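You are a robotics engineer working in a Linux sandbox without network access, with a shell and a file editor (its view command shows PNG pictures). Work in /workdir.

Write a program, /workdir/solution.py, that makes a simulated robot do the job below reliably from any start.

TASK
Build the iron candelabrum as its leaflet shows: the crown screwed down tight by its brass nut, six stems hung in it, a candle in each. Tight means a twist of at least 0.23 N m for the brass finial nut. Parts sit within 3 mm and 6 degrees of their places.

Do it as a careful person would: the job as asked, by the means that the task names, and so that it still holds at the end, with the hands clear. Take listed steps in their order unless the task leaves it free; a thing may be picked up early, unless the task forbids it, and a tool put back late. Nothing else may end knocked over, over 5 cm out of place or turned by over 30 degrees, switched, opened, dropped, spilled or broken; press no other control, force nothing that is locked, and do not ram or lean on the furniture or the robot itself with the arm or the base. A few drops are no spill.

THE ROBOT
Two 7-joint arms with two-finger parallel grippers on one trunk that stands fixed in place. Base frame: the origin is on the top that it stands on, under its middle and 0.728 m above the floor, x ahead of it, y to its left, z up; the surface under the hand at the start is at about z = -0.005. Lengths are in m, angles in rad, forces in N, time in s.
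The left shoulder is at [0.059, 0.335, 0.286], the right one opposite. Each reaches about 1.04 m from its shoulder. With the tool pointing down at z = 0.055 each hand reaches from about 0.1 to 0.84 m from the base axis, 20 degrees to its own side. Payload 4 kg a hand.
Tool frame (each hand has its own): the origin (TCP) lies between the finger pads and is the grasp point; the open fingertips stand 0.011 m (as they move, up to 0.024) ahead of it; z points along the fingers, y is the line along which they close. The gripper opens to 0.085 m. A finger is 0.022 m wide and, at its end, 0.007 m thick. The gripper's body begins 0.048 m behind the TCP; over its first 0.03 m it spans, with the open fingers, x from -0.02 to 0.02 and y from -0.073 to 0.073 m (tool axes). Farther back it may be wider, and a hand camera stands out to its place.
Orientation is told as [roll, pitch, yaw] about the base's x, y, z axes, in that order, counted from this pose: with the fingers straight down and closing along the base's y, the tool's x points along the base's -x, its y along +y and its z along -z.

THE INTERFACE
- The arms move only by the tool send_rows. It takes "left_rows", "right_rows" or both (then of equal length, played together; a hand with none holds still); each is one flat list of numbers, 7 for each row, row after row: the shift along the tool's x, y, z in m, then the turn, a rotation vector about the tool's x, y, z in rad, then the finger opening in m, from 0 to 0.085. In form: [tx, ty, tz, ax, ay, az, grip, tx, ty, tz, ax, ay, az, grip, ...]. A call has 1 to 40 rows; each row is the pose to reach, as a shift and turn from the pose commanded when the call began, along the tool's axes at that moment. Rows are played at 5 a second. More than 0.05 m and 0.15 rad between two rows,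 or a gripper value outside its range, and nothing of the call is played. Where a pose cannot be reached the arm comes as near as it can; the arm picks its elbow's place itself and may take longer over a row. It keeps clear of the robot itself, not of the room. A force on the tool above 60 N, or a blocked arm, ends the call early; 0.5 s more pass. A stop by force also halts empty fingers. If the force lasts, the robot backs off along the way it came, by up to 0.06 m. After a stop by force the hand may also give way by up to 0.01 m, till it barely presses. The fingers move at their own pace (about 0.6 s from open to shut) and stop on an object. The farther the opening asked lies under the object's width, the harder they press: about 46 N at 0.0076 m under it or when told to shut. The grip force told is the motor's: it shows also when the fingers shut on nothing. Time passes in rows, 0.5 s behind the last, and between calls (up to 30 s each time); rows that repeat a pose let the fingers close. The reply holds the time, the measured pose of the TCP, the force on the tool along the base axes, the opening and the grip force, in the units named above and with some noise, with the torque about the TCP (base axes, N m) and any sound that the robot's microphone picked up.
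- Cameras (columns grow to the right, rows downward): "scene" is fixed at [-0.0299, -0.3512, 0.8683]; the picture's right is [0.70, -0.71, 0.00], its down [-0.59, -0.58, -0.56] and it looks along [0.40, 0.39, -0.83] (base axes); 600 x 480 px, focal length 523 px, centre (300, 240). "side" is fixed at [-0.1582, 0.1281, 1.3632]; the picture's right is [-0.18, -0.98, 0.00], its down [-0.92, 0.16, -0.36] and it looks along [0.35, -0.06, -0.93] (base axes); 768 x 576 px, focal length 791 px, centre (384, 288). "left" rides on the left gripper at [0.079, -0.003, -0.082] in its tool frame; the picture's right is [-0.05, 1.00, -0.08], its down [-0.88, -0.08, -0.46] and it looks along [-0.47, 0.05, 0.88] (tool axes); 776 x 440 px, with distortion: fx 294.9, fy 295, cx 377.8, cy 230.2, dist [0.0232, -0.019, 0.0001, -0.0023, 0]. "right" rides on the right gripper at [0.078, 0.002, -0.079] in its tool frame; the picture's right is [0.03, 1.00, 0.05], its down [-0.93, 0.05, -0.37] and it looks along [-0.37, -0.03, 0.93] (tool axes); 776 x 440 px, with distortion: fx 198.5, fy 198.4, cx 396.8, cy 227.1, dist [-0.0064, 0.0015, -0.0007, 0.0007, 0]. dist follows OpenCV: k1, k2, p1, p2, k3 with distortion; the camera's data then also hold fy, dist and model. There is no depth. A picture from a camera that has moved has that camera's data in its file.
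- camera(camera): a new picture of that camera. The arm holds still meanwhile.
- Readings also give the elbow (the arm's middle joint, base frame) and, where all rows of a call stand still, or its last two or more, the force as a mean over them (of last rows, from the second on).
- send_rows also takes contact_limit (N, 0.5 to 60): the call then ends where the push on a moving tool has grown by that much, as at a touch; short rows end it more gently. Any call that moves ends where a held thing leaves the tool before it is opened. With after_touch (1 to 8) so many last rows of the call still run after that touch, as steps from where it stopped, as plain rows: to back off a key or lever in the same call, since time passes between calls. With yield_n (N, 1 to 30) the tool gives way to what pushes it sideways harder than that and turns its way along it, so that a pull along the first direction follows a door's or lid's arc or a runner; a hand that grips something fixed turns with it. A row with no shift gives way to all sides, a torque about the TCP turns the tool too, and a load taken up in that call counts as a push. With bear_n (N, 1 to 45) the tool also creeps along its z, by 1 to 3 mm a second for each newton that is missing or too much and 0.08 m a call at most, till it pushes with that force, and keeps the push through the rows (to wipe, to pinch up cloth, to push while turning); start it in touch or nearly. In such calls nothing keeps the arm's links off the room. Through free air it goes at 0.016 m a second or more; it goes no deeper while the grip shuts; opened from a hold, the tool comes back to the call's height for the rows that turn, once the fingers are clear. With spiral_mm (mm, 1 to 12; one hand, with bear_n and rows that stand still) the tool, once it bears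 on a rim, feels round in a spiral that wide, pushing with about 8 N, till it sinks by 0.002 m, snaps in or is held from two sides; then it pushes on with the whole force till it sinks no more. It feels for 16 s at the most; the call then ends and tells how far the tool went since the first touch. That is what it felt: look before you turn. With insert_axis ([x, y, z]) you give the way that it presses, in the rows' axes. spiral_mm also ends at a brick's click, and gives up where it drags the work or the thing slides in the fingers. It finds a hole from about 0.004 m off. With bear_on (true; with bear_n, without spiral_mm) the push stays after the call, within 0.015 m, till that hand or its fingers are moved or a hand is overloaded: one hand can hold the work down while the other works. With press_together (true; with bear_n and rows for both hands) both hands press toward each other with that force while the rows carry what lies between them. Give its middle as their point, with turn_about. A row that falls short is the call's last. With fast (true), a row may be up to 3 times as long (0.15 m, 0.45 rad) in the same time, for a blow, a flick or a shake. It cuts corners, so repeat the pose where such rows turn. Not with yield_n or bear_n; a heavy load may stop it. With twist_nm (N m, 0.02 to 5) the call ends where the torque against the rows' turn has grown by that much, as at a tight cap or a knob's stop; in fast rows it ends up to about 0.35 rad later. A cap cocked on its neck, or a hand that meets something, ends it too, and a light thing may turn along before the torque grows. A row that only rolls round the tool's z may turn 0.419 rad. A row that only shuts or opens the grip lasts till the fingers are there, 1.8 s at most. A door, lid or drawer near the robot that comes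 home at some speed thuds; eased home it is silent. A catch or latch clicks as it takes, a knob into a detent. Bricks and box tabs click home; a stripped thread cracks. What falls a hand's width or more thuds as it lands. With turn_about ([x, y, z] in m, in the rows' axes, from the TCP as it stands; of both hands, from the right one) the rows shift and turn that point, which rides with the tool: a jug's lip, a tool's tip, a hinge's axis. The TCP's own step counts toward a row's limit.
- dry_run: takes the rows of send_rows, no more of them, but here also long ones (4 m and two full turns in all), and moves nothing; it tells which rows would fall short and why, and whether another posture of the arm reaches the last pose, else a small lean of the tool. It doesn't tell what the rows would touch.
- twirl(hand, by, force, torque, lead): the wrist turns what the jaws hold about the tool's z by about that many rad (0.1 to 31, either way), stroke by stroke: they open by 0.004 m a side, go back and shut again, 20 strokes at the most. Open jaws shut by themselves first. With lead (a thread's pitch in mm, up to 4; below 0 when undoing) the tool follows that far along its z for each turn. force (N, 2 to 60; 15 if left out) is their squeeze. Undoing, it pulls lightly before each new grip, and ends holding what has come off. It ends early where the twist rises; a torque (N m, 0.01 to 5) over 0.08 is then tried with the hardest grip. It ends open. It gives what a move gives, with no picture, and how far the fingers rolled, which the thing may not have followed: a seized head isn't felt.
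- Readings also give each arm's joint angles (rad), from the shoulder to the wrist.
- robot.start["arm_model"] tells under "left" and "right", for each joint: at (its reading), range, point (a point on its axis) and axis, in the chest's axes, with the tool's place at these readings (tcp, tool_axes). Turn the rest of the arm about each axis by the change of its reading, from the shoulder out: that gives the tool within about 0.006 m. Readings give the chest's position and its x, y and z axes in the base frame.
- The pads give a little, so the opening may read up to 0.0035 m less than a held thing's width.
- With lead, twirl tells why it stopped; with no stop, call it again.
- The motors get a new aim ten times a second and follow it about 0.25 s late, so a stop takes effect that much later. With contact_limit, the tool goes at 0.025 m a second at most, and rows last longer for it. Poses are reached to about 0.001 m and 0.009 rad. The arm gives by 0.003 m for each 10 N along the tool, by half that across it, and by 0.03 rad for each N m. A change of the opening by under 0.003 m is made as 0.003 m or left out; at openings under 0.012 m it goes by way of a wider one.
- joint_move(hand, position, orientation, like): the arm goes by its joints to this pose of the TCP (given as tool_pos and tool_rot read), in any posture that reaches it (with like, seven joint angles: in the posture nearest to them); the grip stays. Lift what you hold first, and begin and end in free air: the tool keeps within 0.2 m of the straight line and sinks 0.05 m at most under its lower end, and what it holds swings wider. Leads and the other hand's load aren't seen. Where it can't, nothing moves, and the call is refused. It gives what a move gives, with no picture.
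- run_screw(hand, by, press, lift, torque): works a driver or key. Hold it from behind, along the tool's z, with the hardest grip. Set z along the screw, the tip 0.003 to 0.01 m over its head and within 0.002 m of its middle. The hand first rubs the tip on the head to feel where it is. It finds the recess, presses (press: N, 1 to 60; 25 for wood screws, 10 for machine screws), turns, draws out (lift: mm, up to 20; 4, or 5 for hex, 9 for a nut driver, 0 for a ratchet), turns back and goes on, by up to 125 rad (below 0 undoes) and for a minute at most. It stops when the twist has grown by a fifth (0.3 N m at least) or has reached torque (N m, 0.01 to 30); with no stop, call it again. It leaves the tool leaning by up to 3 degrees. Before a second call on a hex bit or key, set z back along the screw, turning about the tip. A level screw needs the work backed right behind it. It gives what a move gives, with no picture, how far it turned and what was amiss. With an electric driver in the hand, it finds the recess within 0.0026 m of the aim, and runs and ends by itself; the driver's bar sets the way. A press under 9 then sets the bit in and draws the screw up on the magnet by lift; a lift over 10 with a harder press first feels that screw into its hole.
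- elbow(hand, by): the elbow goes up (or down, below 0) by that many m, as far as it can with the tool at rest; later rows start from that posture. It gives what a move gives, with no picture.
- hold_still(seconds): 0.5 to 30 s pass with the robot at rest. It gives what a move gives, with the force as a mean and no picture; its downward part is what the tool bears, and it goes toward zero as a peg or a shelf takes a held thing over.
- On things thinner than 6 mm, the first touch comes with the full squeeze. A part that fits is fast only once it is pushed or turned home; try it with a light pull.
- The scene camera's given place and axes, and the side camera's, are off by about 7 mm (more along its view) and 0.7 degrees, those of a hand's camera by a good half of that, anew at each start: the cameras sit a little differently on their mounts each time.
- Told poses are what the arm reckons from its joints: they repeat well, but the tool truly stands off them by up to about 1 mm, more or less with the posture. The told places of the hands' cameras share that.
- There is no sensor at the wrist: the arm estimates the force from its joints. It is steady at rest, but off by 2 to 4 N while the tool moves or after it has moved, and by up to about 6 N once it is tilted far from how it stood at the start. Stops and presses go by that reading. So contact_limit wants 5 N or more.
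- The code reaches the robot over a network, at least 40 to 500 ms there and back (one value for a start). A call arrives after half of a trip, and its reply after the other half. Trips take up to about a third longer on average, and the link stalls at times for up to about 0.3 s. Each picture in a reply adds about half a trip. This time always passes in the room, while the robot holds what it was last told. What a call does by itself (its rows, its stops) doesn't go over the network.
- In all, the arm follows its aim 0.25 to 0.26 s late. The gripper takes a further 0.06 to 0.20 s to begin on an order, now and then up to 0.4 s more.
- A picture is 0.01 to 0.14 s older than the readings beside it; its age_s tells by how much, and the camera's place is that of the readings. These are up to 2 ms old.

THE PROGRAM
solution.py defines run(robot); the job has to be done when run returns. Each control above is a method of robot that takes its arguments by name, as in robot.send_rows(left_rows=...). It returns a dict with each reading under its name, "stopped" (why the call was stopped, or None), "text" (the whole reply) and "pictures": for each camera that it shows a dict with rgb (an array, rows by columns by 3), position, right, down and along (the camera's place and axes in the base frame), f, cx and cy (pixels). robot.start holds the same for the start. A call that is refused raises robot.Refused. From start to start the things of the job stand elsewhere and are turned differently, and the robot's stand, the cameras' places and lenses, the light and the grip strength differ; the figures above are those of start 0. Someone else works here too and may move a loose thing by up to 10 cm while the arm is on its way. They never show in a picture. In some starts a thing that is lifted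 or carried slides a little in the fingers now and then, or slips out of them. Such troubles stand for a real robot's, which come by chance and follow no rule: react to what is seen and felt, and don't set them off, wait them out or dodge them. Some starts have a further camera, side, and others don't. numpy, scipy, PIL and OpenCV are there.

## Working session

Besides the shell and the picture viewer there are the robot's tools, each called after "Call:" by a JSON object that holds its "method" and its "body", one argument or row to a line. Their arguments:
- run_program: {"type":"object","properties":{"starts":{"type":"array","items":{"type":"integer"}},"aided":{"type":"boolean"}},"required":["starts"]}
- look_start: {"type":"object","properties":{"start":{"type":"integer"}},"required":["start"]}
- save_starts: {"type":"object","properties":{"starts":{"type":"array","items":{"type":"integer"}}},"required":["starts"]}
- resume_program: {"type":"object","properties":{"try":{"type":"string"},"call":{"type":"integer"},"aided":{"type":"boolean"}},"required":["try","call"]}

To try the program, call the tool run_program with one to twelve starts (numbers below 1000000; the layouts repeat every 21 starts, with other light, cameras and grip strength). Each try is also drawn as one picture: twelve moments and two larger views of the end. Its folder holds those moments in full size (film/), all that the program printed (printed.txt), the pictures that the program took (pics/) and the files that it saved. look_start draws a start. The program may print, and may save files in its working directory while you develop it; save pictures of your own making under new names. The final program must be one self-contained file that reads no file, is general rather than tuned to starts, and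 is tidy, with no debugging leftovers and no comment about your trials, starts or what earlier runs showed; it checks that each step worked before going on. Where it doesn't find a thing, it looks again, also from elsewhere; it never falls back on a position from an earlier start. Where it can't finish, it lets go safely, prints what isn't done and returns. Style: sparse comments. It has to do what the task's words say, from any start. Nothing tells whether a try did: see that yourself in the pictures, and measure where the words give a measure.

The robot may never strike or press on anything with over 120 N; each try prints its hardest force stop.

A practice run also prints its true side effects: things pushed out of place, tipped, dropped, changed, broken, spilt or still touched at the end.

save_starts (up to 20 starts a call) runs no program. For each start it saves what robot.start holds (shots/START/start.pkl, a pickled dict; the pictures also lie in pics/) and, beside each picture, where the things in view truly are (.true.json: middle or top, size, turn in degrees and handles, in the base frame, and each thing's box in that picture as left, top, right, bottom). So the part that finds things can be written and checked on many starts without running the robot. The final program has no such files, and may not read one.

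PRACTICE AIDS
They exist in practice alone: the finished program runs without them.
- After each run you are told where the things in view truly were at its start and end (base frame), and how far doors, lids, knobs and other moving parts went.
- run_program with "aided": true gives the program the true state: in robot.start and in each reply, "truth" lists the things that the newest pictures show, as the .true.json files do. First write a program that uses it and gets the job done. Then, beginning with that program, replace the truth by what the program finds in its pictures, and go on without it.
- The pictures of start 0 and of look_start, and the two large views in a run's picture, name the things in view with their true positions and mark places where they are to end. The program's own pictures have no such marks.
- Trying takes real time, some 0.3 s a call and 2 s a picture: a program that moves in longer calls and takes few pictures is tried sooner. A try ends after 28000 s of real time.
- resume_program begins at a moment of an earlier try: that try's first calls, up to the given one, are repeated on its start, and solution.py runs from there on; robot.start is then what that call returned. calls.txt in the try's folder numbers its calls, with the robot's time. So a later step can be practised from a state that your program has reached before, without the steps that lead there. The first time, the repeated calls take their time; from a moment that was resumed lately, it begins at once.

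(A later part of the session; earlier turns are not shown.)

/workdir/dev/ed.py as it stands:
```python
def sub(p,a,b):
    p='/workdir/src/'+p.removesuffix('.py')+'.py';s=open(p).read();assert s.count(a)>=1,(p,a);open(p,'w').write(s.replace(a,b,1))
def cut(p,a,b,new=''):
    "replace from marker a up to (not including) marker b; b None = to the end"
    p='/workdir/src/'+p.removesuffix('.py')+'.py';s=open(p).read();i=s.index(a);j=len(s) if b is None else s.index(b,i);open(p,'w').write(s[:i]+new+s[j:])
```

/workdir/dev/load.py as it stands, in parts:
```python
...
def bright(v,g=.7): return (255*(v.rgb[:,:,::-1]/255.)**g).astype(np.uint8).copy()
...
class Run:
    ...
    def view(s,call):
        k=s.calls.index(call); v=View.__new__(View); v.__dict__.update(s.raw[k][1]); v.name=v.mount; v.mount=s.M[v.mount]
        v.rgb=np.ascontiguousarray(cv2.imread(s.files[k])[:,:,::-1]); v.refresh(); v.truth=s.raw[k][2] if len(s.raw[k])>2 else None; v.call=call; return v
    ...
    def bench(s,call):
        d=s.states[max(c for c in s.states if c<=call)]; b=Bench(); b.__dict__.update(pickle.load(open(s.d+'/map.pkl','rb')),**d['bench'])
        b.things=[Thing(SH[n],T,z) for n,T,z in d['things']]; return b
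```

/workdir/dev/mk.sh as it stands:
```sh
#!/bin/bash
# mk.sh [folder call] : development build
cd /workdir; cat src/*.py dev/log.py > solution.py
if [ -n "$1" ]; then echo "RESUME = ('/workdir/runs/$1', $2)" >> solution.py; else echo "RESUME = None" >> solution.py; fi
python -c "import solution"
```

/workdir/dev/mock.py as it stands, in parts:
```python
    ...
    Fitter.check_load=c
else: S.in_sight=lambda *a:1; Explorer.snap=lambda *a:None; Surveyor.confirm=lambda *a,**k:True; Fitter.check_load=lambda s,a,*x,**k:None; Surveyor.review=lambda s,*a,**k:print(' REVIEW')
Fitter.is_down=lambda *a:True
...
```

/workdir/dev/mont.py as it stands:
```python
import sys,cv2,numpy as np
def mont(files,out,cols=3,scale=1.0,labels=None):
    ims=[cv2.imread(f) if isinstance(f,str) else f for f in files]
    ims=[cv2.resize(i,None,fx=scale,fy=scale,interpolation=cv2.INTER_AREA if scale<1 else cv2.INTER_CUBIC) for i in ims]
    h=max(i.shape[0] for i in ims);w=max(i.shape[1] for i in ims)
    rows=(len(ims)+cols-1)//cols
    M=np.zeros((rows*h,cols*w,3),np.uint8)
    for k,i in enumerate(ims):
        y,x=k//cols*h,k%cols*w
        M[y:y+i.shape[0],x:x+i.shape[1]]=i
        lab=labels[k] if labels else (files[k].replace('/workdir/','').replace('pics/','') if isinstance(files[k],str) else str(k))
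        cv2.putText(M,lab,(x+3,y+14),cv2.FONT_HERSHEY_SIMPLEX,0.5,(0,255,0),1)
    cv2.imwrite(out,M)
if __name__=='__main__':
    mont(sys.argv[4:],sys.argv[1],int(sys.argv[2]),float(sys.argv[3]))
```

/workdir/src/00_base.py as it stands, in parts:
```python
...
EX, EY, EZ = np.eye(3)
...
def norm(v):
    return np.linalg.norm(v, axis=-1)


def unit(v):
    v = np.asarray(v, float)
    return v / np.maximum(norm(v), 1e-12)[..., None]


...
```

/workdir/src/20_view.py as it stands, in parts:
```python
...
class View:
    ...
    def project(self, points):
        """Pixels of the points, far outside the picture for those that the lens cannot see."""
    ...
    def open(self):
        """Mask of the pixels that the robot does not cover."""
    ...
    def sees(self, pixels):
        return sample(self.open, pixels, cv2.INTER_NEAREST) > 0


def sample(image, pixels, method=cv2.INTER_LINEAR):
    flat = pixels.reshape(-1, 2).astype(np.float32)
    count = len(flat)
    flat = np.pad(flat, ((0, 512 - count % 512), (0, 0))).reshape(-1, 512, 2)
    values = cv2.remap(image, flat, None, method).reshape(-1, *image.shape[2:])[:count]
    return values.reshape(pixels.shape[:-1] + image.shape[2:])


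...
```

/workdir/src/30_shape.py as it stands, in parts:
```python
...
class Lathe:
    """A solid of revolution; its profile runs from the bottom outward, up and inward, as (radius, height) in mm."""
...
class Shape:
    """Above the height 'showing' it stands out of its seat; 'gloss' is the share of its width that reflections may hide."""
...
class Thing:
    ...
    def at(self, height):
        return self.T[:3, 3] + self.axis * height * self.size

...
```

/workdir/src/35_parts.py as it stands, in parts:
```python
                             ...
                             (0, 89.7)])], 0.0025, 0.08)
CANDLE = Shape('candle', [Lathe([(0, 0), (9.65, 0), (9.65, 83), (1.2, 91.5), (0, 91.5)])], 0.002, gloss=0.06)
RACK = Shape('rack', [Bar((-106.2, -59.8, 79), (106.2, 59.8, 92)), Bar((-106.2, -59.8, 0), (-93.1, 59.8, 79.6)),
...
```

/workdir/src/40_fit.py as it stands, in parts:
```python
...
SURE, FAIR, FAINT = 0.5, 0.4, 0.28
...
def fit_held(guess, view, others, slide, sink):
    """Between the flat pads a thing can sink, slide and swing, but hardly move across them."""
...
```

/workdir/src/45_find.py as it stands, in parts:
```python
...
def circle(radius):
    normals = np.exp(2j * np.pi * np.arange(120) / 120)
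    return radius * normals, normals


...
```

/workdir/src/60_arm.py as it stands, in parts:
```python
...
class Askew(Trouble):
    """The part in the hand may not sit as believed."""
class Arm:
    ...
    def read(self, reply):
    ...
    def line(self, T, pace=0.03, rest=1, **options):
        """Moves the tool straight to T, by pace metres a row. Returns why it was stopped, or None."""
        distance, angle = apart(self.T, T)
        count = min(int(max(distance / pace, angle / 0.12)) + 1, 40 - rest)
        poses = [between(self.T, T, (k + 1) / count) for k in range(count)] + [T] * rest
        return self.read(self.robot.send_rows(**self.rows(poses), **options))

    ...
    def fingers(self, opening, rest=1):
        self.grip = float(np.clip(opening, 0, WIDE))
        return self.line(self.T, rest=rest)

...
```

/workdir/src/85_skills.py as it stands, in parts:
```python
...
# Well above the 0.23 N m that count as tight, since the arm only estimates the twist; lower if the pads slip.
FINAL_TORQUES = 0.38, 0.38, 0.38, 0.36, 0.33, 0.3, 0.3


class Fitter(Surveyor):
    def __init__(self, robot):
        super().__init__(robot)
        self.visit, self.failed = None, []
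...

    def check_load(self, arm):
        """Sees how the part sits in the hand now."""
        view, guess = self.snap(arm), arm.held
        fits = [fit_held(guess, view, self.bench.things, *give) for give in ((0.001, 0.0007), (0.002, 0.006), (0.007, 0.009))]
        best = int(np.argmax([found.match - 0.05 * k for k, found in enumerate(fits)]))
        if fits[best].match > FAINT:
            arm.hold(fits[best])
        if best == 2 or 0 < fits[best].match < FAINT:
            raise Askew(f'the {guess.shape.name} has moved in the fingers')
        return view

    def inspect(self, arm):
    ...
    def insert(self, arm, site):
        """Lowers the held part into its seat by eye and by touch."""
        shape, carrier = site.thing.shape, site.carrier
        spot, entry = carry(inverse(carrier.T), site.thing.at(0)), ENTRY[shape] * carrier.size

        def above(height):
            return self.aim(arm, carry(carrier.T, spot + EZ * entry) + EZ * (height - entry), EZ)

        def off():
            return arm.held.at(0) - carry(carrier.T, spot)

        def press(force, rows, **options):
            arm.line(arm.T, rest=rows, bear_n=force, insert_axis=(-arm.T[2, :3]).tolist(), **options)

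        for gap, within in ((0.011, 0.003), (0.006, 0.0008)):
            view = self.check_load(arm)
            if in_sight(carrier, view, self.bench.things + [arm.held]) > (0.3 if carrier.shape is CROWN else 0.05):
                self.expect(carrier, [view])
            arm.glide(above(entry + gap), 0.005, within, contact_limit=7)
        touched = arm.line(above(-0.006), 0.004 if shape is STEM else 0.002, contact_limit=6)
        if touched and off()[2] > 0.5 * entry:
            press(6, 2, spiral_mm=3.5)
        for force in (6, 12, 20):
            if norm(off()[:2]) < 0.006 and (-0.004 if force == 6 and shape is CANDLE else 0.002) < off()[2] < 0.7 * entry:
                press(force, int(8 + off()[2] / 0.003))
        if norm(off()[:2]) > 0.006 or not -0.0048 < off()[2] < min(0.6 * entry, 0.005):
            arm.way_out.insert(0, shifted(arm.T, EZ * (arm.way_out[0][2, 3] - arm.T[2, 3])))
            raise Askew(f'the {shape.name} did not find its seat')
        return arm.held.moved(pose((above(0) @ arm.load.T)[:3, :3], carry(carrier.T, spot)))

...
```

View /workdir/v/a.png

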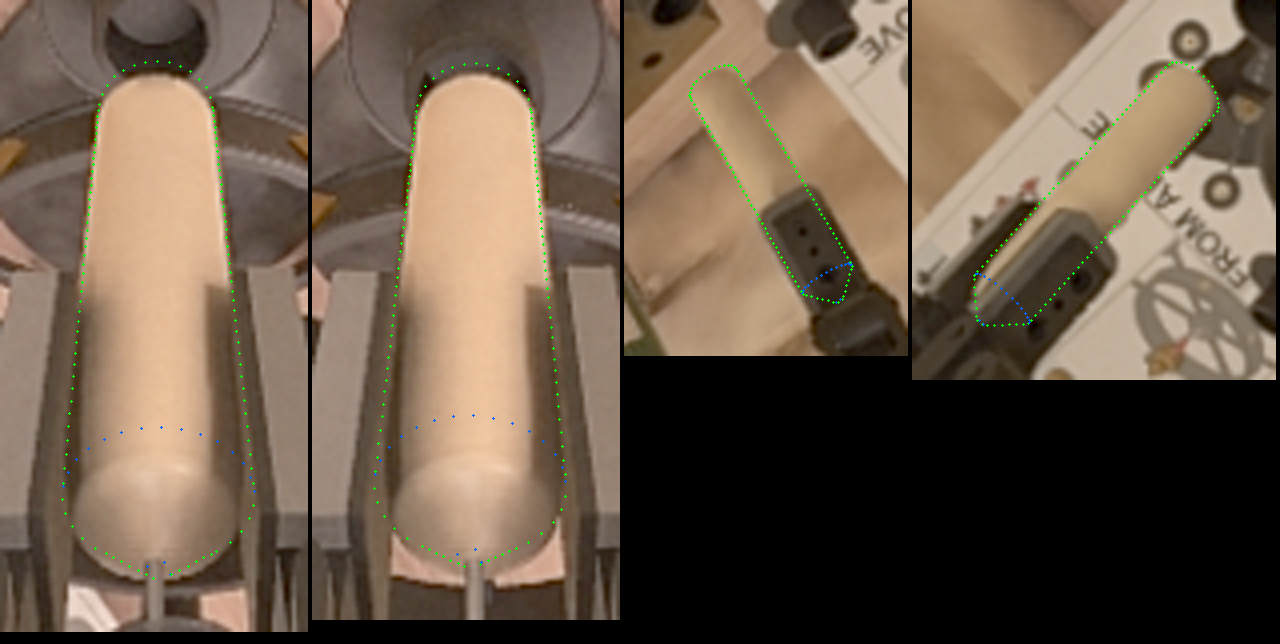

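```bash
cd /workdir && sed -n 1,75p src/30_shape.py; sed -n 148,163p src/30_shape.py
```

```text
# ---------------------------------------------------------------- shapes of the parts

class Lathe:
    """A solid of revolution; its profile runs from the bottom outward, up and inward, as (radius, height) in mm."""

    def __init__(self, profile, at=(0, 0, 0)):
        self.profile, self.at = np.array(profile, float) / 1000, np.array(at, float)
        self.a, self.b = self.profile[:-1], self.profile[1:]
        self.run = unit(self.b - self.a)
        self.out = np.c_[self.run[:, 1], -self.run[:, 0]]
        low, high = self.profile[:, 1].min(), self.profile[:, 1].max()
        self.middle = self.at + EZ * (low + high) / 2
        self.bound = norm(self.profile - (0, (low + high) / 2)).max()
        self._stations = {}

    def stations(self, step):
        if step not in self._stations:
            ring = [(i, 2 * np.pi * (k + 0.37) / n) for i, (r, _) in enumerate(self.a) if r > 0
                    for n in [int(2 * np.pi * r / step) + 1] for k in range(n)]
            line = [(i, (k + 0.5) / n) for i, length in enumerate(norm(self.b - self.a)) if abs(self.out[i, 0]) > 0.05
                    for n in [round(length / step)] for k in range(n)]
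            (i, angle), (j, share) = np.reshape(ring, (-1, 2)).T, np.reshape(line, (-1, 2)).T
            i, j, radial = i.astype(int), j.astype(int), heading(angle)
            points, before, after = (radial * v[:, :1] + EZ * v[:, 1:] for v in (self.a[i], self.out[i - 1], self.out[i]))
            convex = np.sum(self.run[i - 1] * self.out[i], 1) > 0
            self._stations[step] = (points, np.cross(EZ, radial), before, after, convex, j,
                                    self.a[j] + share[:, None] * (self.b - self.a)[j])
        return self._stations[step]

    def edges(self, eye, step):
        """Points, tangents and outward directions (zero on a crease) of the edges seen from eye."""
        eye = eye - self.at
        points, tangents, before, after, convex, j, spot = self.stations(step)
        front = [np.sum(n * (eye - points), 1) > 0 for n in (before, after)]
        rim = (front[0] != front[1]) & convex
        keep = rim | (front[0] & front[1] & (np.sum(before * after, 1) < 0.8))
        out = self.out[j]
        cosine = (spot[:, 0] - out[:, 1] * (eye[2] - spot[:, 1]) / out[:, 0]) / max(np.hypot(eye[0], eye[1]), 1e-6)
        on = np.tile(np.flatnonzero((abs(cosine) < 1) & (out[:, 0] > 0)), 2)
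        radial = heading(np.arctan2(eye[1], eye[0]) + np.arccos(cosine[on]) * np.repeat([-1, 1], len(on) // 2))
        flank = [radial * v[:, :1] + EZ * v[:, 1:] for v in (spot[on], self.run[j[on]], out[on])]
        return (np.vstack([points[keep], flank[0]]) + self.at, np.vstack([tangents[keep], flank[1]]),
                np.vstack([(unit(before + after) * rim[:, None])[keep], flank[2]]))

    def hides(self, points, eye):
        hidden = np.zeros(len(points), bool)
        d, p = unit(eye - points), points - self.middle
        near = np.sum(p * p, 1) - np.minimum(np.sum(p * d, 1), 0) ** 2 < (self.bound + 1e-4) ** 2
        if not near.any():
            return hidden
        (px, py, pz), (dx, dy, dz) = (points[near] - self.at).T[:, :, None], d[near].T[:, :, None]
        nr, nz = self.out.T
        level, slope = np.sum(self.out * self.a, 1) - nz * pz, -nz * dz
        a = nr ** 2 * (dx * dx + dy * dy) - slope ** 2 + 1e-12
        b = nr ** 2 * (px * dx + py * dy) - level * slope
        gap = b * b - a * (nr ** 2 * (px * px + py * py) - level ** 2)
        t = (-b + np.sqrt(np.maximum(gap, 0)) * np.array([-1, 1])[:, None, None]) / a
        r, z = np.hypot(px + t * dx, py + t * dy) - self.a[:, 0], pz + t * dz - self.a[:, 1]
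        along = r * self.run[:, 0] + z * self.run[:, 1]
        hidden[near] = ((t > 0.001) & (abs(r * nr + z * nz) < 1e-6) & (along > 0)
                        & (along < norm(self.b - self.a))).any(axis=(0, 2))
        return hidden

    def surface(self, step):
        rings = np.vstack([np.linspace(a, b, int(norm(b - a) / step) + 1, endpoint=False) for a, b in zip(self.a, self.b)])
        return self.at + np.vstack([r * heading(np.linspace(0, 2 * np.pi, int(2 * np.pi * r / step) + 1, endpoint=False))
                                    + z * EZ for r, z in rings])


class Bar:
    """A box between two corners (mm), turned about z."""

    def __init__(self, low, high, yaw=0.0):
        self.low, self.high, self.R = np.array(low) / 1000, np.array(high) / 1000, rot(EZ * yaw)
        self._stations = {}
        return self.shape.hides(self.local(points), self.local(eye))

    def edges(self, view, others=(), thin=1):
        """Its edges in a view: places, unit normals in the picture (outward on the outline), outline flags."""
        points, tangents, outward = self.shape.edges(self.local(view.eye), self.shape.step * thin)
        points, R = carry(self.T, points * self.size), self.T[:3, :3]
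        keep = np.ones(len(points), bool)
        for other in others:
            keep &= ~other.hides(points, view.eye)
        points, tangents, outward = points[keep], tangents[keep] @ R.T, outward[keep] @ R.T
        here, on, off = view.project(np.stack([points, points + 1e-4 * tangents, points + 1e-4 * outward]))
        normals = unit(on - here)[:, ::-1] * (1, -1)
        normals[np.sum(normals * (off - here), 1) < 0] *= -1
        return points, normals, outward.any(axis=1)
```

```bash
cd /workdir && cat > /tmp/a.py <<'EOF'
exec(open('/workdir/dev/load.py').read())
# mean gradient picture of upright candles, unrolled into the plane through the axis
acc={}
for name in ['028_start30','028_start25','028_start29','028_start13','022_start19','022_start8','027_start21']:
    R=Run(name); b=R.bench(10**6)
    for r in R.raw[len(R.raw)//2:]:
        L=[x for x in r[2] or [] if 'candle' in x['name'].split()[-2:] and 'stem' not in x['name'] and 'strip' not in x['name'] and x['tilt']<=2 and x['centre'][2]>.1]
        if not L: continue
        v=R.view(r[0])
        for x in L:
            c=np.array(x['centre']); d=c-v.eye; el=np.degrees(np.arcsin(-d[2]/norm(d)))
            if norm(d)>(.3 if v.name=='left' else .26) or not v.sees(v.project(c[None]))[0] or el>42: continue
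            aside=unit(np.cross(EZ,d)); U,Z=np.meshgrid(np.arange(-16,16.01,.125),np.arange(102,-10,-.125))
            P=c+aside*U[...,None]*1e-3*b.size+EZ*((Z[...,None]-45.75)*1e-3*b.size)
            im=sample(bright(v).astype(np.float32),v.project(P))
            acc[(el,name,r[0],c[0])]=im.astype(np.uint8)
ks=sorted(acc)[:10]; print(len(acc),[(round(k[0]),k[1],k[2]) for k in ks])
out=np.hstack([acc[k] for k in ks]).copy()
for z in (0,57,83,91.5): cv2.line(out,(0,int((102-z)*8)),(9999,int((102-z)*8)),(0,255,0))
for k in range(10):
    for u in(-9.65,9.65):
        for y in range(0,900,12): cv2.circle(out,(int(257*k+128+8*u),y),1,(255,0,0),-1)
cv2.imwrite('/workdir/v/a.png',cv2.resize(out,None,fx=.6,fy=.6,interpolation=cv2.INTER_AREA))
EOF
python /tmp/a.py | cut -c1-450
```

```text
169 [(1, '027_start21', 564), (1, '027_start21', 564), (2, '027_start21', 564), (10, '027_start21', 561), (12, '027_start21', 558), (13, '027_start21', 558), (14, '027_start21', 561), (17, '027_start21', 552), (18, '027_start21', 552), (20, '022_start8', 348)]
```

View /workdir/v/a.png

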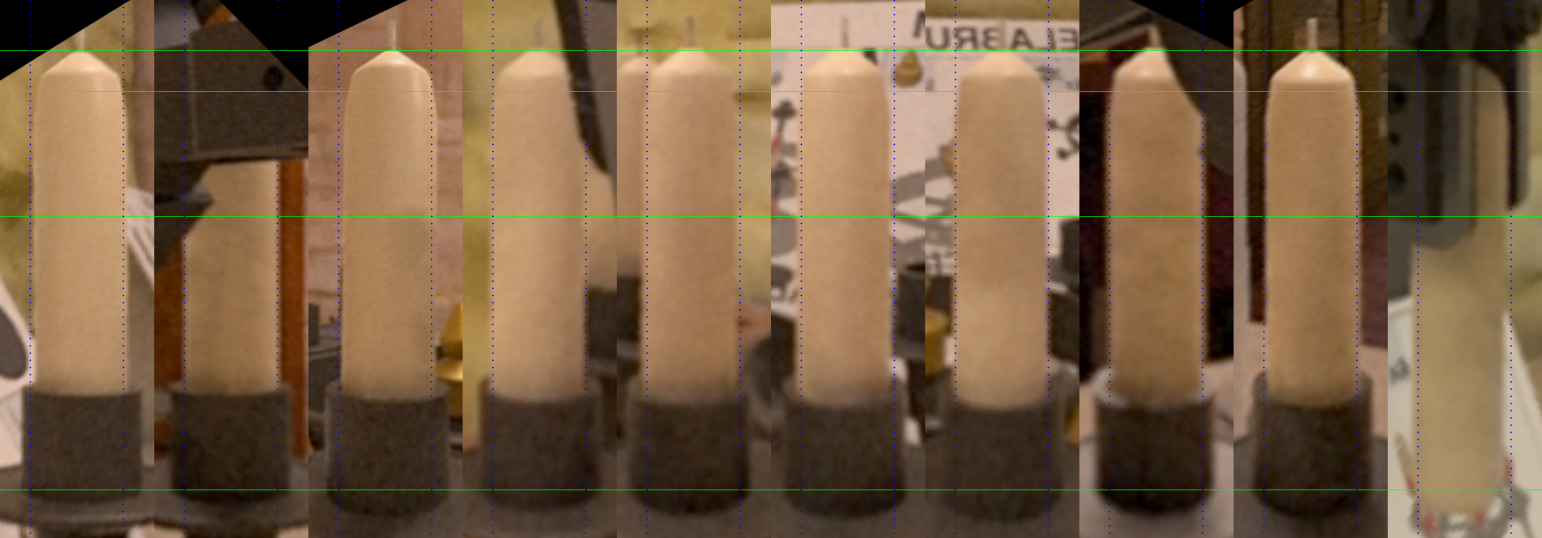

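```bash
cd /workdir && cat > /tmp/a.py <<'EOF'
exec(open('/workdir/dev/load.py').read())
cv2.setNumThreads(1)
data=[]
for name in [os.path.basename(d) for d in sorted(glob.glob('/workdir/runs/02[28]_*'))]:
    R=Run(name); prev=False; b=R.bench(10**6)
    for r in R.raw:
        load=r[3]; ok=bool(load and load[0]=='candle' and r[2])
        if ok and not prev:
            t=Thing(CANDLE,load[1],b.size); c=t.at(.04575)
            L=[x for x in r[2] if 'candle' in x['name'].split()[-2:] and 'stem' not in x['name']]
            x=min(L,key=lambda x:norm(x['centre']-c))
            if norm(x['centre']-c)<.003: data.append((R.view(r[0]),t,np.array(x['centre']),[o for o in b.things if o.shape is not CANDLE]))
        prev=ok
print(len(data))
for c,h,top in [(0,0,0),(0,0,1),(1,1,1),(1.5,2,1),(1.5,3,1),(1.5,4,1)]:
    prof=[(0,0)]+([(9.65-c,0)] if c else [])+[(9.65,h)]+([(9.65,74),(8.2,87),(1.5,91.5)] if top else [(9.65,83),(1.2,91.5)])+[(0,91.5)]
    S=Shape('candle',[Lathe(prof)],.002,gloss=.06); out={}
    for v,t,true,others in data:
        g=Thing(S,t.T,t.size); fits=[fit_held(g,v,others,*give) for give in ((0.001, 0.0007), (0.002, 0.006))]
        out.setdefault(v.name,[]).append(np.concatenate([np.r_[(f.at(0)-g.at(0))@v.tool[:3,:3]*1e3,(true-f.at(.04575))@v.tool[:3,:3]*1e3,f.match] for f in fits]))
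    for k,o in out.items(): print(c,h,top,k[0],np.round(np.mean(o,0),2),'sd',np.round(np.std(o,0)[[0,3,7,10,12]],1))
EOF
python /tmp/a.py | cut -c1-250
```

```text
100
0 0 0 l [-1.19 -0.18 -0.21  0.65  0.25  0.36  0.58 -1.13 -0.16 -0.82  0.43  0.24  0.97  0.59] sd [0.8 0.8 0.9 0.9 1.3]
0 0 0 r [-1.34  0.47 -0.1   0.37 -0.06  0.45  0.57 -1.5   0.4  -0.28  0.33 -0.01  0.64  0.57] sd [0.3 0.5 0.5 0.5 0.7]
0 0 1 l [-1.08 -0.14  0.14  0.27  0.23  0.    0.56 -1.96 -0.13  1.19  0.81  0.23 -1.05  0.6 ] sd [0.9 0.8 1.1 0.8 1. ]
0 0 1 r [-1.22  0.32  0.19 -0.   -0.    0.14  0.52 -2.36  0.43  1.75  0.66  0.   -1.4   0.57] sd [0.7 0.3 0.3 0.4 0.6]
1 1 1 l [-0.94 -0.15  0.14  0.2   0.23  0.    0.57 -1.55 -0.15  1.12  0.62  0.24 -0.97  0.6 ] sd [0.9 0.7 1.1 0.8 1.3]
1 1 1 r [-1.04  0.49  0.06  0.04 -0.08  0.28  0.51 -1.76  0.41  1.34  0.38 -0.01 -0.98  0.56] sd [0.4 0.5 0.6 0.5 0.7]
1.5 2 1 l [-0.64 -0.15  0.17  0.04  0.23 -0.02  0.57 -1.16 -0.15  1.17  0.42  0.24 -1.02  0.6 ] sd [0.8 0.7 1.  0.7 0.9]
1.5 2 1 r [-0.67  0.48  0.13 -0.2  -0.06  0.21  0.53 -1.43  0.33  1.6   0.21  0.04 -1.25  0.56] sd [0.3 0.5 0.4 0.4 0.9]
1.5 3 1 l [-0.31 -0.14  0.22 -0.17  0.23 -0.07  0.58 -0.81 -0.15  1.21  0.26  0.24 -1.05  0.6 ] sd [0.8 0.7 1.  0.7 0.8]
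1.5 3 1 r [-0.34  0.47  0.24 -0.49 -0.06  0.09  0.53 -1.01  0.41  1.63  0.01  0.   -1.29  0.56] sd [0.4 0.5 0.3 0.4 0.8]
1.5 4 1 l [-0.05 -0.17  0.25 -0.33  0.25 -0.1   0.58 -0.52 -0.14  1.2   0.11  0.24 -1.04  0.6 ] sd [0.8 0.7 0.9 0.7 0.8]
1.5 4 1 r [-0.05  0.31  0.39 -0.75  0.02 -0.04  0.54 -0.65  0.4   1.61 -0.16 -0.   -1.26  0.56] sd [0.4 0.4 0.3 0.3 0.7]
```

```bash
cd /workdir && python - <<'EOF'
s=open('/tmp/a.py').read()
s=s.replace("[(0,0,0),(0,0,1),(1,1,1),(1.5,2,1),(1.5,3,1),(1.5,4,1)]","[(1.5,2.5,(74,8.2,85.8)),(1.5,2.5,(70,8.0,86)),(1.5,2.5,(76,8.6,85.5)),(1.5,3,(72,8.3,85.5)),(1.5,3,(60,8.5,85.5))]").replace("[(9.65,74),(8.2,87),(1.5,91.5)]","[(9.65,top[0]),top[1:],(1.5,91.5)]")
open('/tmp/a.py','w').write(s)
EOF
python /tmp/a.py | cut -c1-250; grep -A12 "INSERT candle" runs/021_start12/printed.txt | grep -v "see\|held" | cut -c1-150 | head -30
```

```text
100
1.5 2.5 (74, 8.2, 85.8) l [-0.41 -0.18  0.03  0.07  0.25  0.12  0.59 -0.5  -0.14  0.15  0.17  0.23  0.    0.59] sd [0.8 0.7 1.  0.8 0.8]
1.5 2.5 (74, 8.2, 85.8) r [-0.44  0.48  0.08 -0.25 -0.05  0.26  0.54 -0.73  0.39  0.52 -0.02  0.   -0.17  0.55] sd [0.3 0.4 0.5 0.4 0.5]
1.5 2.5 (70, 8.0, 86) l [-0.41 -0.18  0.03  0.06  0.25  0.12  0.59 -0.45 -0.14  0.05  0.09  0.23  0.1   0.59] sd [0.8 0.7 1.  0.9 0.9]
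1.5 2.5 (70, 8.0, 86) r [-0.45  0.38  0.11 -0.25  0.    0.24  0.54 -0.71  0.48  0.59  0.02 -0.03 -0.24  0.55] sd [0.3 0.4 0.3 0.4 0.7]
1.5 2.5 (76, 8.6, 85.5) l [-0.43 -0.15  0.06  0.05  0.23  0.09  0.58 -0.59 -0.13  0.3   0.25  0.22 -0.15  0.59] sd [0.8 0.7 1.  0.8 0.8]
1.5 2.5 (76, 8.6, 85.5) r [-0.44  0.48  0.12 -0.28 -0.06  0.22  0.54 -0.76  0.48  0.7   0.03 -0.04 -0.36  0.56] sd [0.3 0.4 0.3 0.4 0.6]
1.5 3 (72, 8.3, 85.5) l [-0.23 -0.18  0.    0.01  0.26  0.15  0.59 -0.28 -0.16  0.06  0.09  0.25  0.09  0.59] sd [0.8 0.6 0.9 0.7 0.9]
1.5 3 (72, 8.3, 85.5) r [-0.25  0.4   0.11 -0.35  0.02  0.24  0.56 -0.48  0.47  0.52 -0.1  -0.03 -0.17  0.56] sd [0.3 0.4 0.3 0.4 0.6]
1.5 3 (60, 8.5, 85.5) l [-0.24 -0.18  0.04 -0.02  0.24  0.11  0.58 -0.37 -0.13  0.26  0.15  0.22 -0.1   0.59] sd [0.8 0.7 1.  0.7 0.8]
1.5 3 (60, 8.5, 85.5) r [-0.24  0.39  0.09 -0.35 -0.    0.25  0.55 -0.51  0.47  0.62 -0.08 -0.04 -0.28  0.56] sd [0.3 0.4 0.3 0.4 0.7]
 INSERT candle [314.9 -216.6 137.3] t0.8 left cost 0.2 lean 0 w18/36 way [-0.2 0.3 24.6]
    #344 send_ l t911 [315.1 -217.9 248.6] F [-2. -0.  1.] w18.5 contact_limit=7
    #346 send_ l t912 [313.4 -218.0 244.0] F [-1. -1.  0.] w18.5 contact_limit=7
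    #347 send_ l t913 [314.4 -217.0 243.7] F [-1. -1.  0.] w18.5 contact_limit=7
    #348 send_ l t914 [314.3 -218.7 244.0] F [-1. -1. -0.] w18.5 contact_limit=7
    #349 send_ l t916 [314.8 -218.1 236.4] F [-2. -1.  2.] w18.5 contact_limit=6 !stopped in row 7 (left hand): TOUCH
    #350 send_ l t933 [314.7 -218.1 230.2] F [ 0. -0.  6.] w18.5 bear_n=6 spiral_mm=3.5 !the left tool went since the first touch: [0.0, 0.0001, -0.00
    #351 send_ l t936 [314.6 -218.1 230.2] F [ 1. -0.  6.] w18.5 bear_n=6
    #352 send_ l t939 [314.6 -218.2 230.0] F [ 0.  1. 11.] w18.5 bear_n=12
--
 INSERT candle [212.8 -183.4 138.2] t0.2 left cost 0.7 lean 0 w19/37 way [-0.0 -0.1 24.6]
    #388 send_ l t1026 [212.4 -184.3 248.4] F [-2. -1.  1.] w18.7 contact_limit=7
    #390 send_ l t1027 [212.7 -184.4 244.5] F [-1. -1.  0.] w18.7 contact_limit=7
    #391 send_ l t1029 [213.2 -185.0 235.4] F [-0. -0.  1.] w18.7 contact_limit=6 !stopped in row 8 (left hand): TOUCH
    #392 send_ l t1046 [212.8 -185.5 230.0] F [-1. -2.  6.] w18.7 bear_n=6 spiral_mm=3.5 !the left tool went since the first touch: [-0.0005, -0.0001,
    #393 send_ l t1049 [213.0 -185.5 230.0] F [-2. -2.  4.] w18.7 bear_n=6
    #394 send_ l t1052 [212.8 -185.5 229.2] F [-2.  0. 12.] w18.7 bear_n=12
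    #395 send_ l t1055 [212.7 -185.8 218.4] F [-1.  2. 21.] w18.7 bear_n=20
   inserted, off [0.2 -2.4 1.0]
--
 INSERT candle [393.5 -145.3 137.3] t1.0 left cost 0.7 lean 14 w19/37 way [0.4 0.0 24.6]
    #422 send_ l t1107 [391.1 -142.3 251.3] F [-0. -1. -0.] w18.7 contact_limit=7
    #424 send_ l t1109 [391.1 -141.5 245.5] F [ 0. -0.  0.] w18.7 contact_limit=7
    #425 send_ l t1111 [391.3 -142.1 236.9] F [-1. -0.  1.] w18.7 contact_limit=6 !stopped in row 8 (left hand): TOUCH
    #426 send_ l t1128 [391.2 -141.4 230.4] F [-0. -3.  6.] w18.7 bear_n=6 spiral_mm=3.5 !the left tool went since the first touch: [-0.0002, 0.0004, 
    #427 send_ l t1131 [391.3 -141.7 230.3] F [-0. -2.  6.] w18.7 bear_n=6
    #428 send_ l t1134 [391.4 -141.8 230.0] F [-1.  0. 12.] w18.7 bear_n=12
    #429 send_ l t1137 [391.2 -142.0 219.5] F [-3.  3. 20.] w18.7 bear_n=20
   inserted, off [1.4 -2.0 0.4]
--
```

```bash
cd /workdir && python - <<'EOF'
exec(open('dev/ed.py').read())
sub('35_parts.py','[(0, 0), (9.65, 0), (9.65, 83), (1.2, 91.5), (0, 91.5)]','[(0, 0), (8.15, 0), (9.65, 3), (9.65, 72), (8.3, 85.5), (1.5, 91.5), (0, 91.5)]')
EOF
grep -h -A22 "INSERT candle" runs/028_start25/printed.txt | grep "INSERT\|bear_n\|inserted\|see candle\|TOUCH" | cut -c1-150 | head -40; grep -A8 "GRASP foot" runs/028_start22/printed.txt | cut -c1-120 | tail -4;  grep -A14 "GRASP foot" runs/028_start22/printed.txt | cut -c1-120 | tail -6
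```

```text
 INSERT candle [282.4 84.3 149.0] t0.2 left cost 0.4 lean 14 w20/38 way [0.1 0.1 26.1]
    #306 send_ l t808 [282.2 77.5 255.7] F [-0. -0.  1.] w20.1 contact_limit=6 !stopped in row 6 (left hand): TOUCH
    #307 send_ l t825 [282.0 77.6 253.8] F [ 2. -0.  8.] w20.1 bear_n=6 spiral_mm=3.5 !the left tool went since the first touch: [-0.0003, 0.0007, -0.
 INSERT candle [390.8 44.6 149.1] t0.7 left cost 0.4 lean 14 w20/38 way [-0.3 -0.2 26.1]
    #328 send_ l t868 [390.6 39.7 253.8] F [-0.  1.  3.] w20.1 contact_limit=6 !stopped in row 6 (left hand): TOUCH
    #329 send_ l t880 [391.7 43.6 235.6] F [1. 2. 2.] w20.1 bear_n=6 spiral_mm=3.5 !the left tool went since the first touch: [0.0009, 0.0041, -0.0182
    #330 send_ l t882 [391.8 43.4 235.5] F [0. 3. 6.] w20.1 bear_n=6
    #331 send_ l t885 [392.1 42.5 231.9] F [-2.  2. 13.] w20.1 bear_n=12
   inserted, off [0.4 3.7 0.8]
   see candle [390.2 43.5 149.1] t0.7 moved [-0.6 -0.0 0.0] m0.55 n1   TRUE [0.3 1.3 0.3] t4
   see candle [281.1 -31.7 1.1] t0.2 moved [0.2 0.0 0.0] m0.72 n1   TRUE [-1.1 0.5 0.4] t0
   see candle [281.0 -31.8 1.2] t0.4 moved [-0.0 -0.1 0.1] m0.74 n2   TRUE [-1.0 0.5 0.3] t0
 INSERT candle [282.4 82.4 149.0] t0.5 left cost 0.3 lean 0 w20/38 way [-0.1 -0.2 26.1]
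    #350 send_ l t918 [282.7 82.2 232.1] F [1. 2. 3.] w20.1 contact_limit=6 !stopped in row 17 (left hand): TOUCH
    #351 send_ l t920 [282.9 81.8 232.1] F [-0.  2.  4.] w20.1 bear_n=6
   inserted, off [0.2 -0.1 -0.6]
   see candle [282.7 82.0 149.0] t0.4 moved [0.2 -0.3 -0.1] m0.62 n1   TRUE [-0.9 0.3 -0.5] t1
   see candle [286.3 -81.6 1.2] t0.2 moved [0.3 0.1 0.1] m0.72 n1   TRUE [-0.4 0.4 0.2] t0
   see candle [286.3 -81.5 1.3] t0.3 moved [-0.1 0.1 0.1] m0.74 n2   TRUE [-0.2 0.3 0.2] t0
 INSERT candle [479.3 118.8 149.1] t0.4 left cost 0.6 lean 0 w20/38 way [0.1 -0.1 26.1]
    #370 send_ l t953 [479.4 116.8 240.8] F [-1.  2.  0.] w20.1 contact_limit=6 !stopped in row 13 (left hand): TOUCH
    #371 send_ l t956 [479.6 116.7 235.0] F [-2.  2.  4.] w20.1 bear_n=6
   inserted, off [0.3 -0.2 1.3]
   see candle [479.1 117.5 149.1] t0.2 moved [0.5 0.1 -0.1] m0.58 n1   TRUE [-0.1 -0.4 1.3] t0
   see candle [291.3 -131.5 1.4] t0.1 moved [0.2 0.1 0.1] m0.71 n1   TRUE [-0.4 0.5 0.1] t0
   see candle [291.4 -131.5 1.5] t0.2 moved [0.1 0.1 0.1] m0.75 n2   TRUE [-0.3 0.3 0.0] t0
 INSERT candle [459.8 232.3 149.1] t0.5 left cost 0.8 lean 0 w20/38 way [0.2 -0.0 26.1]
    #390 send_ l t990 [460.1 230.0 231.8] F [0. 0. 2.] w20.1 contact_limit=6 !stopped in row 17 (left hand): TOUCH
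    #391 send_ l t992 [460.1 230.0 231.8] F [-1.  0.  6.] w20.1 bear_n=6
   inserted, off [-0.4 -0.2 -0.1]
   see candle [459.7 230.5 149.0] t0.7 moved [0.3 -0.4 -0.2] m0.50 n1   TRUE [0.1 0.1 -0.5] t0
   see candle [296.6 -181.7 1.5] t0.4 moved [-0.2 0.2 0.1] m0.72 n1   TRUE [-0.5 0.4 -0.0] t0
   see candle [296.6 -181.6 1.5] t0.5 moved [0.0 0.1 0.1] m0.74 n2   TRUE [-0.5 0.2 -0.1] t0
 INSERT candle [262.3 197.1 148.9] t0.3 left cost 1.1 lean 0 w20/38 way [0.0 -0.1 26.1]
    #412 send_ l t1028 [262.3 196.4 232.3] F [ 1. -0.  2.] w20.1 contact_limit=6 !stopped in row 17 (left hand): TOUCH
    #413 send_ l t1031 [262.5 196.3 232.3] F [-0. -0.  7.] w20.1 bear_n=6
   inserted, off [0.0 0.2 -0.1]
   see candle [262.5 196.2 148.9] t0.4 moved [0.3 -0.1 -0.1] m0.54 n1   TRUE [-0.4 0.1 -0.5] t0
   see candle [301.0 -231.1 1.2] t0.5 moved [-0.4 0.3 -0.1] m0.65 n1   TRUE [0.4 0.2 0.3] t0
   see candle [300.7 -231.1 1.0] t1.0 moved [-0.2 0.0 -0.2] m0.67 n2   TRUE [1.0 0.5 0.5] t0
    #63 joint l t133 [462.7 400.7 542.0] F [-0. -1.  0.] w52.5
    #64 joint l t136 [484.4 51.0 387.7] F [-1. -0.  1.] w52.5
    #65 joint l t139 [185.9 -201.5 200.7] F [ 0. -0.  0.] w52.5
   see foot [186.2 -201.0 -2.7] t0.0 moved [-0.6 0.2 0.1] m0.77 n1   TRUE [-0.2 0.0 -0.0] t0
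    #67 send_ l t142 [187.1 -200.6 160.0] F [0. 1. 2.] w52.5 contact_limit=8
   see foot [186.2 -201.0 -2.5] t0.0 moved [-0.0 -0.0 0.2] m0.78 n2   TRUE [-0.2 0.0 -0.2] t0
    #69 send_ l t144 [186.1 -201.1 125.5] F [-1.  1.  0.] w52.5 contact_limit=8
    #70 send_ l t145 [185.9 -201.2 125.6] F [-1.  1.  0.] w34.0
    #71 send_ l t147 [185.8 -199.8 129.7] F [ -0.  -0. -18.] w34.0 contact_limit=30
    #72 send_ l t150 [206.7 -166.4 145.4] F [ -0.   0. -18.] w34.0 contact_limit=30
```

```bash
cd /workdir && cat > dev/t_end.py <<'EOF'
"last true heights of candles over their stems"
import pickle,sys,numpy as np
for name in sys.argv[1:]:
    raw=pickle.load(open('/workdir/runs/'+name+'/states.pkl','rb'))[1]; C=[];S=[]
    for r in raw[::-1][:8]:
        for x in r[2] or []:
            w=x['name'].split(); L=S if 'stem' in w[-2:] and 'rack' not in w else C if 'candle' in w[-2:] and 'strip' not in w else None
            if L is not None and not any(np.linalg.norm(np.subtract(x['centre'],o['centre']))<.01 for o in L): L.append(x)
    out=[]
    for c in C:
        s=min(S,key=lambda s:np.linalg.norm(np.subtract(s['centre'],c['centre']))); d=np.subtract(c['centre'],s['centre'])*1000
        out.append('%.0f/%.1f/t%d,%d'%(d[2],np.hypot(*d[:2]),c['tilt'],s['tilt']))
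    print(name,*out)
EOF
python dev/t_end.py $(cd runs; ls -d 028* 022* 021*) 2>&1 | cut -c1-150
```

```text
021_start10 -19/125.2/t0,0 -19/119.1/t0,0 34/109.5/t0,76 34/70.1/t0,76 34/50.9/t0,76 34/71.0/t0,76
021_start11 84/0.0/t1,0 84/0.0/t0,0 84/0.0/t0,0 84/0.0/t0,0 84/0.0/t1,0 84/1.0/t1,0 115/1.0/t1,0 134/3.0/t1,0
021_start12 77/1.0/t1,0 77/1.4/t0,0 77/1.4/t0,0 77/1.4/t1,0 77/0.0/t0,0 77/0.0/t1,0 109/0.0/t1,0 127/1.0/t0,0
021_start13 77/0.0/t0,0 77/1.0/t2,0 77/1.0/t1,0 77/1.0/t0,0 77/1.0/t1,0 77/1.0/t0,0 109/2.2/t0,0 127/1.4/t1,0
021_start15 76/1.0/t0,0 76/1.0/t0,0 76/1.0/t0,0 76/1.0/t0,0 76/0.0/t0,0 76/0.0/t1,0 108/3.2/t0,0 127/1.4/t1,0
021_start16 81/0.0/t0,0 81/1.0/t0,0 81/0.0/t0,0 81/0.0/t0,0 81/0.0/t0,0 81/0.0/t0,0 115/1.0/t1,0 134/1.0/t1,0
021_start17 80/0.0/t1,0 80/1.0/t0,0 80/0.0/t1,0 80/1.0/t0,0 80/0.0/t0,0 80/0.0/t0,0 111/1.0/t2,0 130/0.0/t2,0
021_start18 76/1.0/t1,0 76/1.0/t0,0 76/1.0/t1,0 76/1.4/t1,0 76/1.0/t0,0 -60/322.9/t0,0 107/1.4/t1,0 126/2.2/t1,0
022_start10 80/1.4/t1,0 80/0.0/t0,0 80/1.0/t1,0 80/0.0/t1,0 80/1.0/t1,0 80/1.4/t1,0 111/2.0/t1,0 130/1.0/t0,0
022_start11 84/0.0/t1,0 84/0.0/t1,0 84/0.0/t1,0 84/0.0/t0,0 84/0.0/t0,0 84/1.0/t0,0 118/1.4/t0,0 136/2.0/t0,0
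022_start14 74/0.0/t0,0 74/0.0/t0,0 74/0.0/t0,0 74/1.0/t0,0 74/1.0/t0,0 74/0.0/t1,0 104/0.0/t1,0 123/1.0/t1,0
022_start18 77/1.0/t1,0 76/0.0/t0,0 76/0.0/t1,0 76/1.0/t0,0 76/0.0/t1,0 76/0.0/t0,0 105/1.4/t0,0 124/5.7/t1,0
022_start19 78/0.0/t0,0 78/1.0/t0,0 78/0.0/t0,0 78/1.0/t0,0 78/0.0/t0,0 78/1.0/t0,0 111/2.2/t1,0 130/2.2/t1,0
022_start20 85/0.0/t0,0 85/0.0/t0,0 85/0.0/t0,0 85/0.0/t0,0 85/1.0/t0,0 85/1.0/t0,0 116/0.0/t1,0 135/1.0/t1,0
022_start21 83/1.0/t1,0 83/0.0/t1,0 83/1.0/t0,0 83/0.0/t1,0 83/0.0/t1,0 83/0.0/t1,0 117/0.0/t1,0 135/1.0/t0,0
022_start8 82/0.0/t0,0 82/0.0/t0,0 82/0.0/t0,0 82/1.0/t0,0 82/1.0/t0,0 82/0.0/t1,0 116/1.4/t1,0 134/1.0/t1,0
028_start13 77/0.0/t1,0 77/1.0/t0,0 77/0.0/t1,0 77/0.0/t1,0 77/1.0/t0,0 77/1.0/t0,0 110/1.4/t0,0 128/1.0/t1,0
028_start22 78/0.0/t0,0 78/0.0/t0,0 78/0.0/t0,0 78/0.0/t0,0 78/0.0/t0,0 78/1.0/t0,0 110/1.4/t0,0 128/0.0/t2,0
028_start25 83/2.2/t4,0 82/1.0/t1,0 84/0.0/t0,0 82/1.0/t0,0 82/0.0/t0,0 82/1.0/t1,0 115/1.4/t1,0 134/4.5/t1,0
028_start27 78/0.0/t0,0 78/2.0/t4,0 78/1.0/t0,0 78/0.0/t0,0 78/1.0/t1,0 78/1.0/t1,0 109/0.0/t2,0 130/1.0/t1,0
028_start28 77/0.0/t0,0 77/1.0/t0,0 77/1.0/t0,0 77/1.4/t0,0 77/0.0/t0,0 77/0.0/t0,0 108/3.0/t1,0 128/1.0/t1,0
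028_start29 82/1.0/t0,0 82/0.0/t1,0 82/0.0/t0,0 82/2.0/t2,0 82/0.0/t1,0 82/1.0/t0,0 115/1.0/t1,0 135/1.0/t1,0
028_start30 77/1.0/t0,0 77/0.0/t1,0 77/1.4/t0,0 77/1.0/t0,0 77/0.0/t0,0 77/2.2/t4,0 109/2.0/t0,0 127/0.0/t1,0
028_start31 80/0.0/t1,0 79/1.0/t0,0 80/0.0/t0,0 80/0.0/t0,0 80/1.0/t0,0 80/0.0/t0,0 111/1.0/t1,0 131/2.2/t1,0
```

```bash
cd /workdir && python - <<'EOF'
exec(open('dev/ed.py').read())
f='85_skills.py'
sub(f,'''    def check_load(self, arm):
        """Sees how the part sits in the hand now."""
''','''    def see_load(self, arm):
        """Sees how the part sits in the hand now. Returns the view, and whether one view is too little to go by."""
''')
sub(f,'''        if best == 2 or 0 < fits[best].match < FAINT:
            raise Askew(f'the {guess.shape.name} has moved in the fingers')
        return view
''','''        return view, best == 2 or 0 < fits[best].match < FAINT

    def check_load(self, arm):
        view, doubtful = self.see_load(arm)
        if doubtful:
            raise Askew(f'the {arm.load.shape.name} has moved in the fingers')
        return view
''')
sub(f,'''        def press(force, rows, **options):
''','''        def entered():
            return norm(off()[:2]) < 0.006 and off()[2] < 0.7 * entry

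        def press(force, rows, **options):
''')
sub(f,'''        for force in (6, 12, 20):
            if norm(off()[:2]) < 0.006 and (-0.004 if force == 6 and shape is CANDLE else 0.002) < off()[2] < 0.7 * entry:
                press(force, int(8 + off()[2] / 0.003))
''','''            if shape is CANDLE and entered():
                # Its push fit would keep the tilt that the spiral leaves.
                arm.line(above(off()[2]), 0.002)
        for force, short in CANDLE_PUSHES if shape is CANDLE else PUSHES:
            if entered() and off()[2] > short:
                if force > 25:
                    arm.fingers(0)
                press(force, int(8 + off()[2] / 0.003))
                if force > 15:
                    self.see_load(arm)
''')
sub(f,'''0.3, 0.3

''','''0.3, 0.3
# Forces, each used while the part is short of its seat by more than the length beside it.
PUSHES = (6, 0.002), (12, 0.002), (20, 0.002)
CANDLE_PUSHES = (11, -0.004), (20, 0.001), (30, 0.002), (36, 0.003)

''')
EOF
grep -n "check_load" dev/log.py dev/mock.py | cut -c1-80; dev/mk.sh; cat dev/smoke.sh; time dev/smoke.sh
```

```text
dev/log.py:47:_wrap(Fitter, 'check_load', lambda s, a: a.load, lambda s, r, b, a
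dev/mock.py:38:    S.fit=f; c0=Fitter.check_load; n=[0]
dev/mock.py:44:    Fitter.check_load=c
dev/mock.py:45:else: S.in_sight=lambda *a:1; Explorer.snap=lambda *a:None; Surve
#!/bin/bash
cd /workdir; dev/mk.sh && OMP_NUM_THREADS=1 SMOKE=1 python dev/mock.py 014_start2 > /tmp/smoke.txt 2>&1; tail -${1:-4} /tmp/smoke.txt | cut -c1-160; python -m pyflakes solution.py 2>/dev/null | head
   see candle [222.2 -135.2 133.3] t0.0 moved [0.8 -0.1 -0.1] m0.12 n5  
 FOUND missing [] hints []
STEP at call 467 t0 cpu45 [1, 1, 6, 6]
UNDONE [] t1511 cpu45
real	0m46.251s
user	0m45.738s
sys	0m0.261s
```

```bash
cd /workdir && sed -i "s/_wrap(Fitter, 'check_load'/_wrap(Fitter, 'see_load'/" dev/log.py && sed -i "s/Fitter.check_load=lambda s,a,\*x,\*\*k:None/Fitter.see_load=lambda s,a:(None,False)/" dev/mock.py && dev/mk.sh && PRE="B.bench.clutter=np.vstack([B.bench.clutter,B.bench.backs(B.bench.clutter[B.bench.clutter[:,2]>.15])])" OMP_NUM_THREADS=1 python dev/mock.py 028_start22 2>&1 | grep -v "^STEP\|inserted" | cut -c1-150 | head -50
```

```text
 GRASP foot [186.8 -201.2 -2.8] t0.0 left cost 1.4 lean 0 w34/52 way [0.0 0.0 12.0]
 GRASP crown [212.7 68.3 -2.8] t0.0 left cost 1.7 lean 0 w3/21 way [0.0 0.0 110.0]
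 INSERT crown [207.7 -164.9 115.6] t0.0 left cost 1.0 lean 0 w3/21 way [0.0 0.0 29.0]
 GRASP nut [412.0 -243.6 12.5] t90.1 right cost 3.0 lean 15 w30/41 way [0.0 0.0 110.0]
 LAY nut [296.9 85.1 12.2] t90.0 right cost 7.1 lean 7 w30/48 way [0.0 0.0 60.0]
 GRASP nut [296.9 85.1 12.2] t90.0 right cost 1.7 lean 30 w30/48 way [0.0 0.0 110.0]
 INSERT nut [207.7 -164.9 134.9] t0.0 right cost 5.0 lean 60 w30/48 way [0.0 -0.0 9.7]
 GRASP nut [207.7 -164.9 134.9] t0.0 left cost 2.3 lean 0 w30/48 way [0.0 0.0 9.7]
 GRASP stem [494.2 -399.2 11.4] t1.6 right cost 1.9 lean 1 w25/43 way [-11.2 4.3 3.0]
 INSERT stem [310.4 -127.5 54.4] t0.0 right cost 1.6 lean 0 w25/43 way [0.0 -0.0 80.3]
 GRASP stem [409.4 -441.9 11.4] t0.3 right cost 1.2 lean 0 w25/43 way [0.3 -0.1 80.3]
 INSERT stem [124.0 -94.6 54.4] t0.0 right cost 2.9 lean 0 w25/43 way [0.0 -0.0 80.3]
 GRASP stem [411.0 -510.5 11.6] t0.1 right cost 1.6 lean 0 w25/43 way [0.1 -0.0 80.3]
 INSERT stem [226.7 -57.2 54.4] t0.0 right cost 4.1 lean 0 w25/43 way [0.0 -0.0 80.3]
 GRASP stem [479.9 -509.1 11.6] t0.1 right cost 2.1 lean 30 w25/43 way [-0.1 -0.1 80.3]
 INSERT stem [105.0 -202.2 54.4] t0.0 right cost 3.2 lean 29 w25/43 way [0.0 -0.0 80.3]
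 GRASP stem [412.7 -578.6 11.5] t0.1 right cost 1.8 lean 29 w25/43 way [0.0 -0.2 80.3]
 INSERT stem [188.8 -272.5 54.4] t0.0 right cost 4.5 lean 29 w25/43 way [0.0 -0.0 80.3]
 GRASP stem [580.0 -541.5 1.5] t75.8 right cost 3.2 lean 14 w5/18 way [0.0 0.0 110.0]
 LAY stem [202.1 165.7 0.7] t75.6 right cost 4.6 lean 14 w5/23 way [0.0 0.0 60.0]
 GRASP stem [202.1 165.7 0.7] t75.6 right cost 0.9 lean 30 w25/43 way [0.0 0.0 110.0]
 INSERT stem [291.5 -235.1 54.4] t0.0 right cost 6.2 lean 44 w25/43 way [0.0 -0.0 80.3]
 GRASP candle [283.5 -404.3 3.1] t0.1 left cost 1.8 lean 14 w19/37 way [0.0 -0.1 25.0]
 INSERT candle [291.5 -235.1 142.7] t0.0 left cost 0.9 lean 14 w19/37 way [0.0 -0.0 25.0]
 GRASP candle [284.6 -451.9 2.8] t0.4 left cost 0.8 lean 30 w19/37 way [-0.1 0.1 25.0]
 INSERT candle [188.8 -272.5 142.7] t0.0 left cost 1.1 lean 29 w19/37 way [0.0 -0.0 25.0]
 GRASP candle [285.4 -499.4 2.8] t0.2 right cost 2.0 lean 0 w19/37 way [-0.1 -0.1 25.0]
 INSERT candle [310.4 -127.5 142.7] t0.0 right cost 1.2 lean 0 w19/37 way [0.0 0.0 25.0]
 GRASP candle [286.4 -546.8 2.8] t0.2 right cost 1.4 lean 0 w19/37 way [-0.0 -0.1 25.0]
 INSERT candle [226.7 -57.2 142.7] t0.0 right cost 1.5 lean 0 w19/37 way [0.0 0.0 25.0]
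 GRASP candle [287.3 -594.3 3.0] t0.2 right cost 1.2 lean 0 w19/37 way [-0.1 0.0 25.0]
 INSERT candle [124.0 -94.6 142.7] t0.0 right cost 2.0 lean 0 w19/37 way [0.0 0.0 25.0]
 GRASP candle [288.4 -641.9 3.0] t0.4 right cost 1.1 lean 14 w19/37 way [-0.2 -0.0 25.0]
 INSERT candle [105.0 -202.2 142.7] t0.0 right cost 2.4 lean 14 w19/37 way [-0.0 0.0 25.0]
 REVIEW
UNDONE [] t1510 cpu43
```

```bash
cd /workdir && ls runs | tail -3 && grep -n "def backs\|CANDLE_PUSHES\|def see_load\|hazard(swept)\|8.15, 0" solution.py | cut -c1-140 && tail -1 solution.py
```

```text
028_start29
028_start30
028_start31
552:CANDLE = Shape('candle', [Lathe([(0, 0), (8.15, 0), (9.65, 3), (9.65, 72), (8.3, 85.5), (1.5, 91.5), (0, 91.5)])], 0.002, gloss=0.06)
1218:    def backs(self, tall):
1391:        return gaps, 2000 * near ** 2 + 500 * swinging ** 2 + hazard(both) + 20 * hazard(swept) / max(len(sway), 20)
1968:CANDLE_PUSHES = (11, -0.004), (20, 0.001), (30, 0.002), (36, 0.003)
2033:    def see_load(self, arm):
2120:        for force, short in CANDLE_PUSHES if shape is CANDLE else PUSHES:
RESUME = None
```

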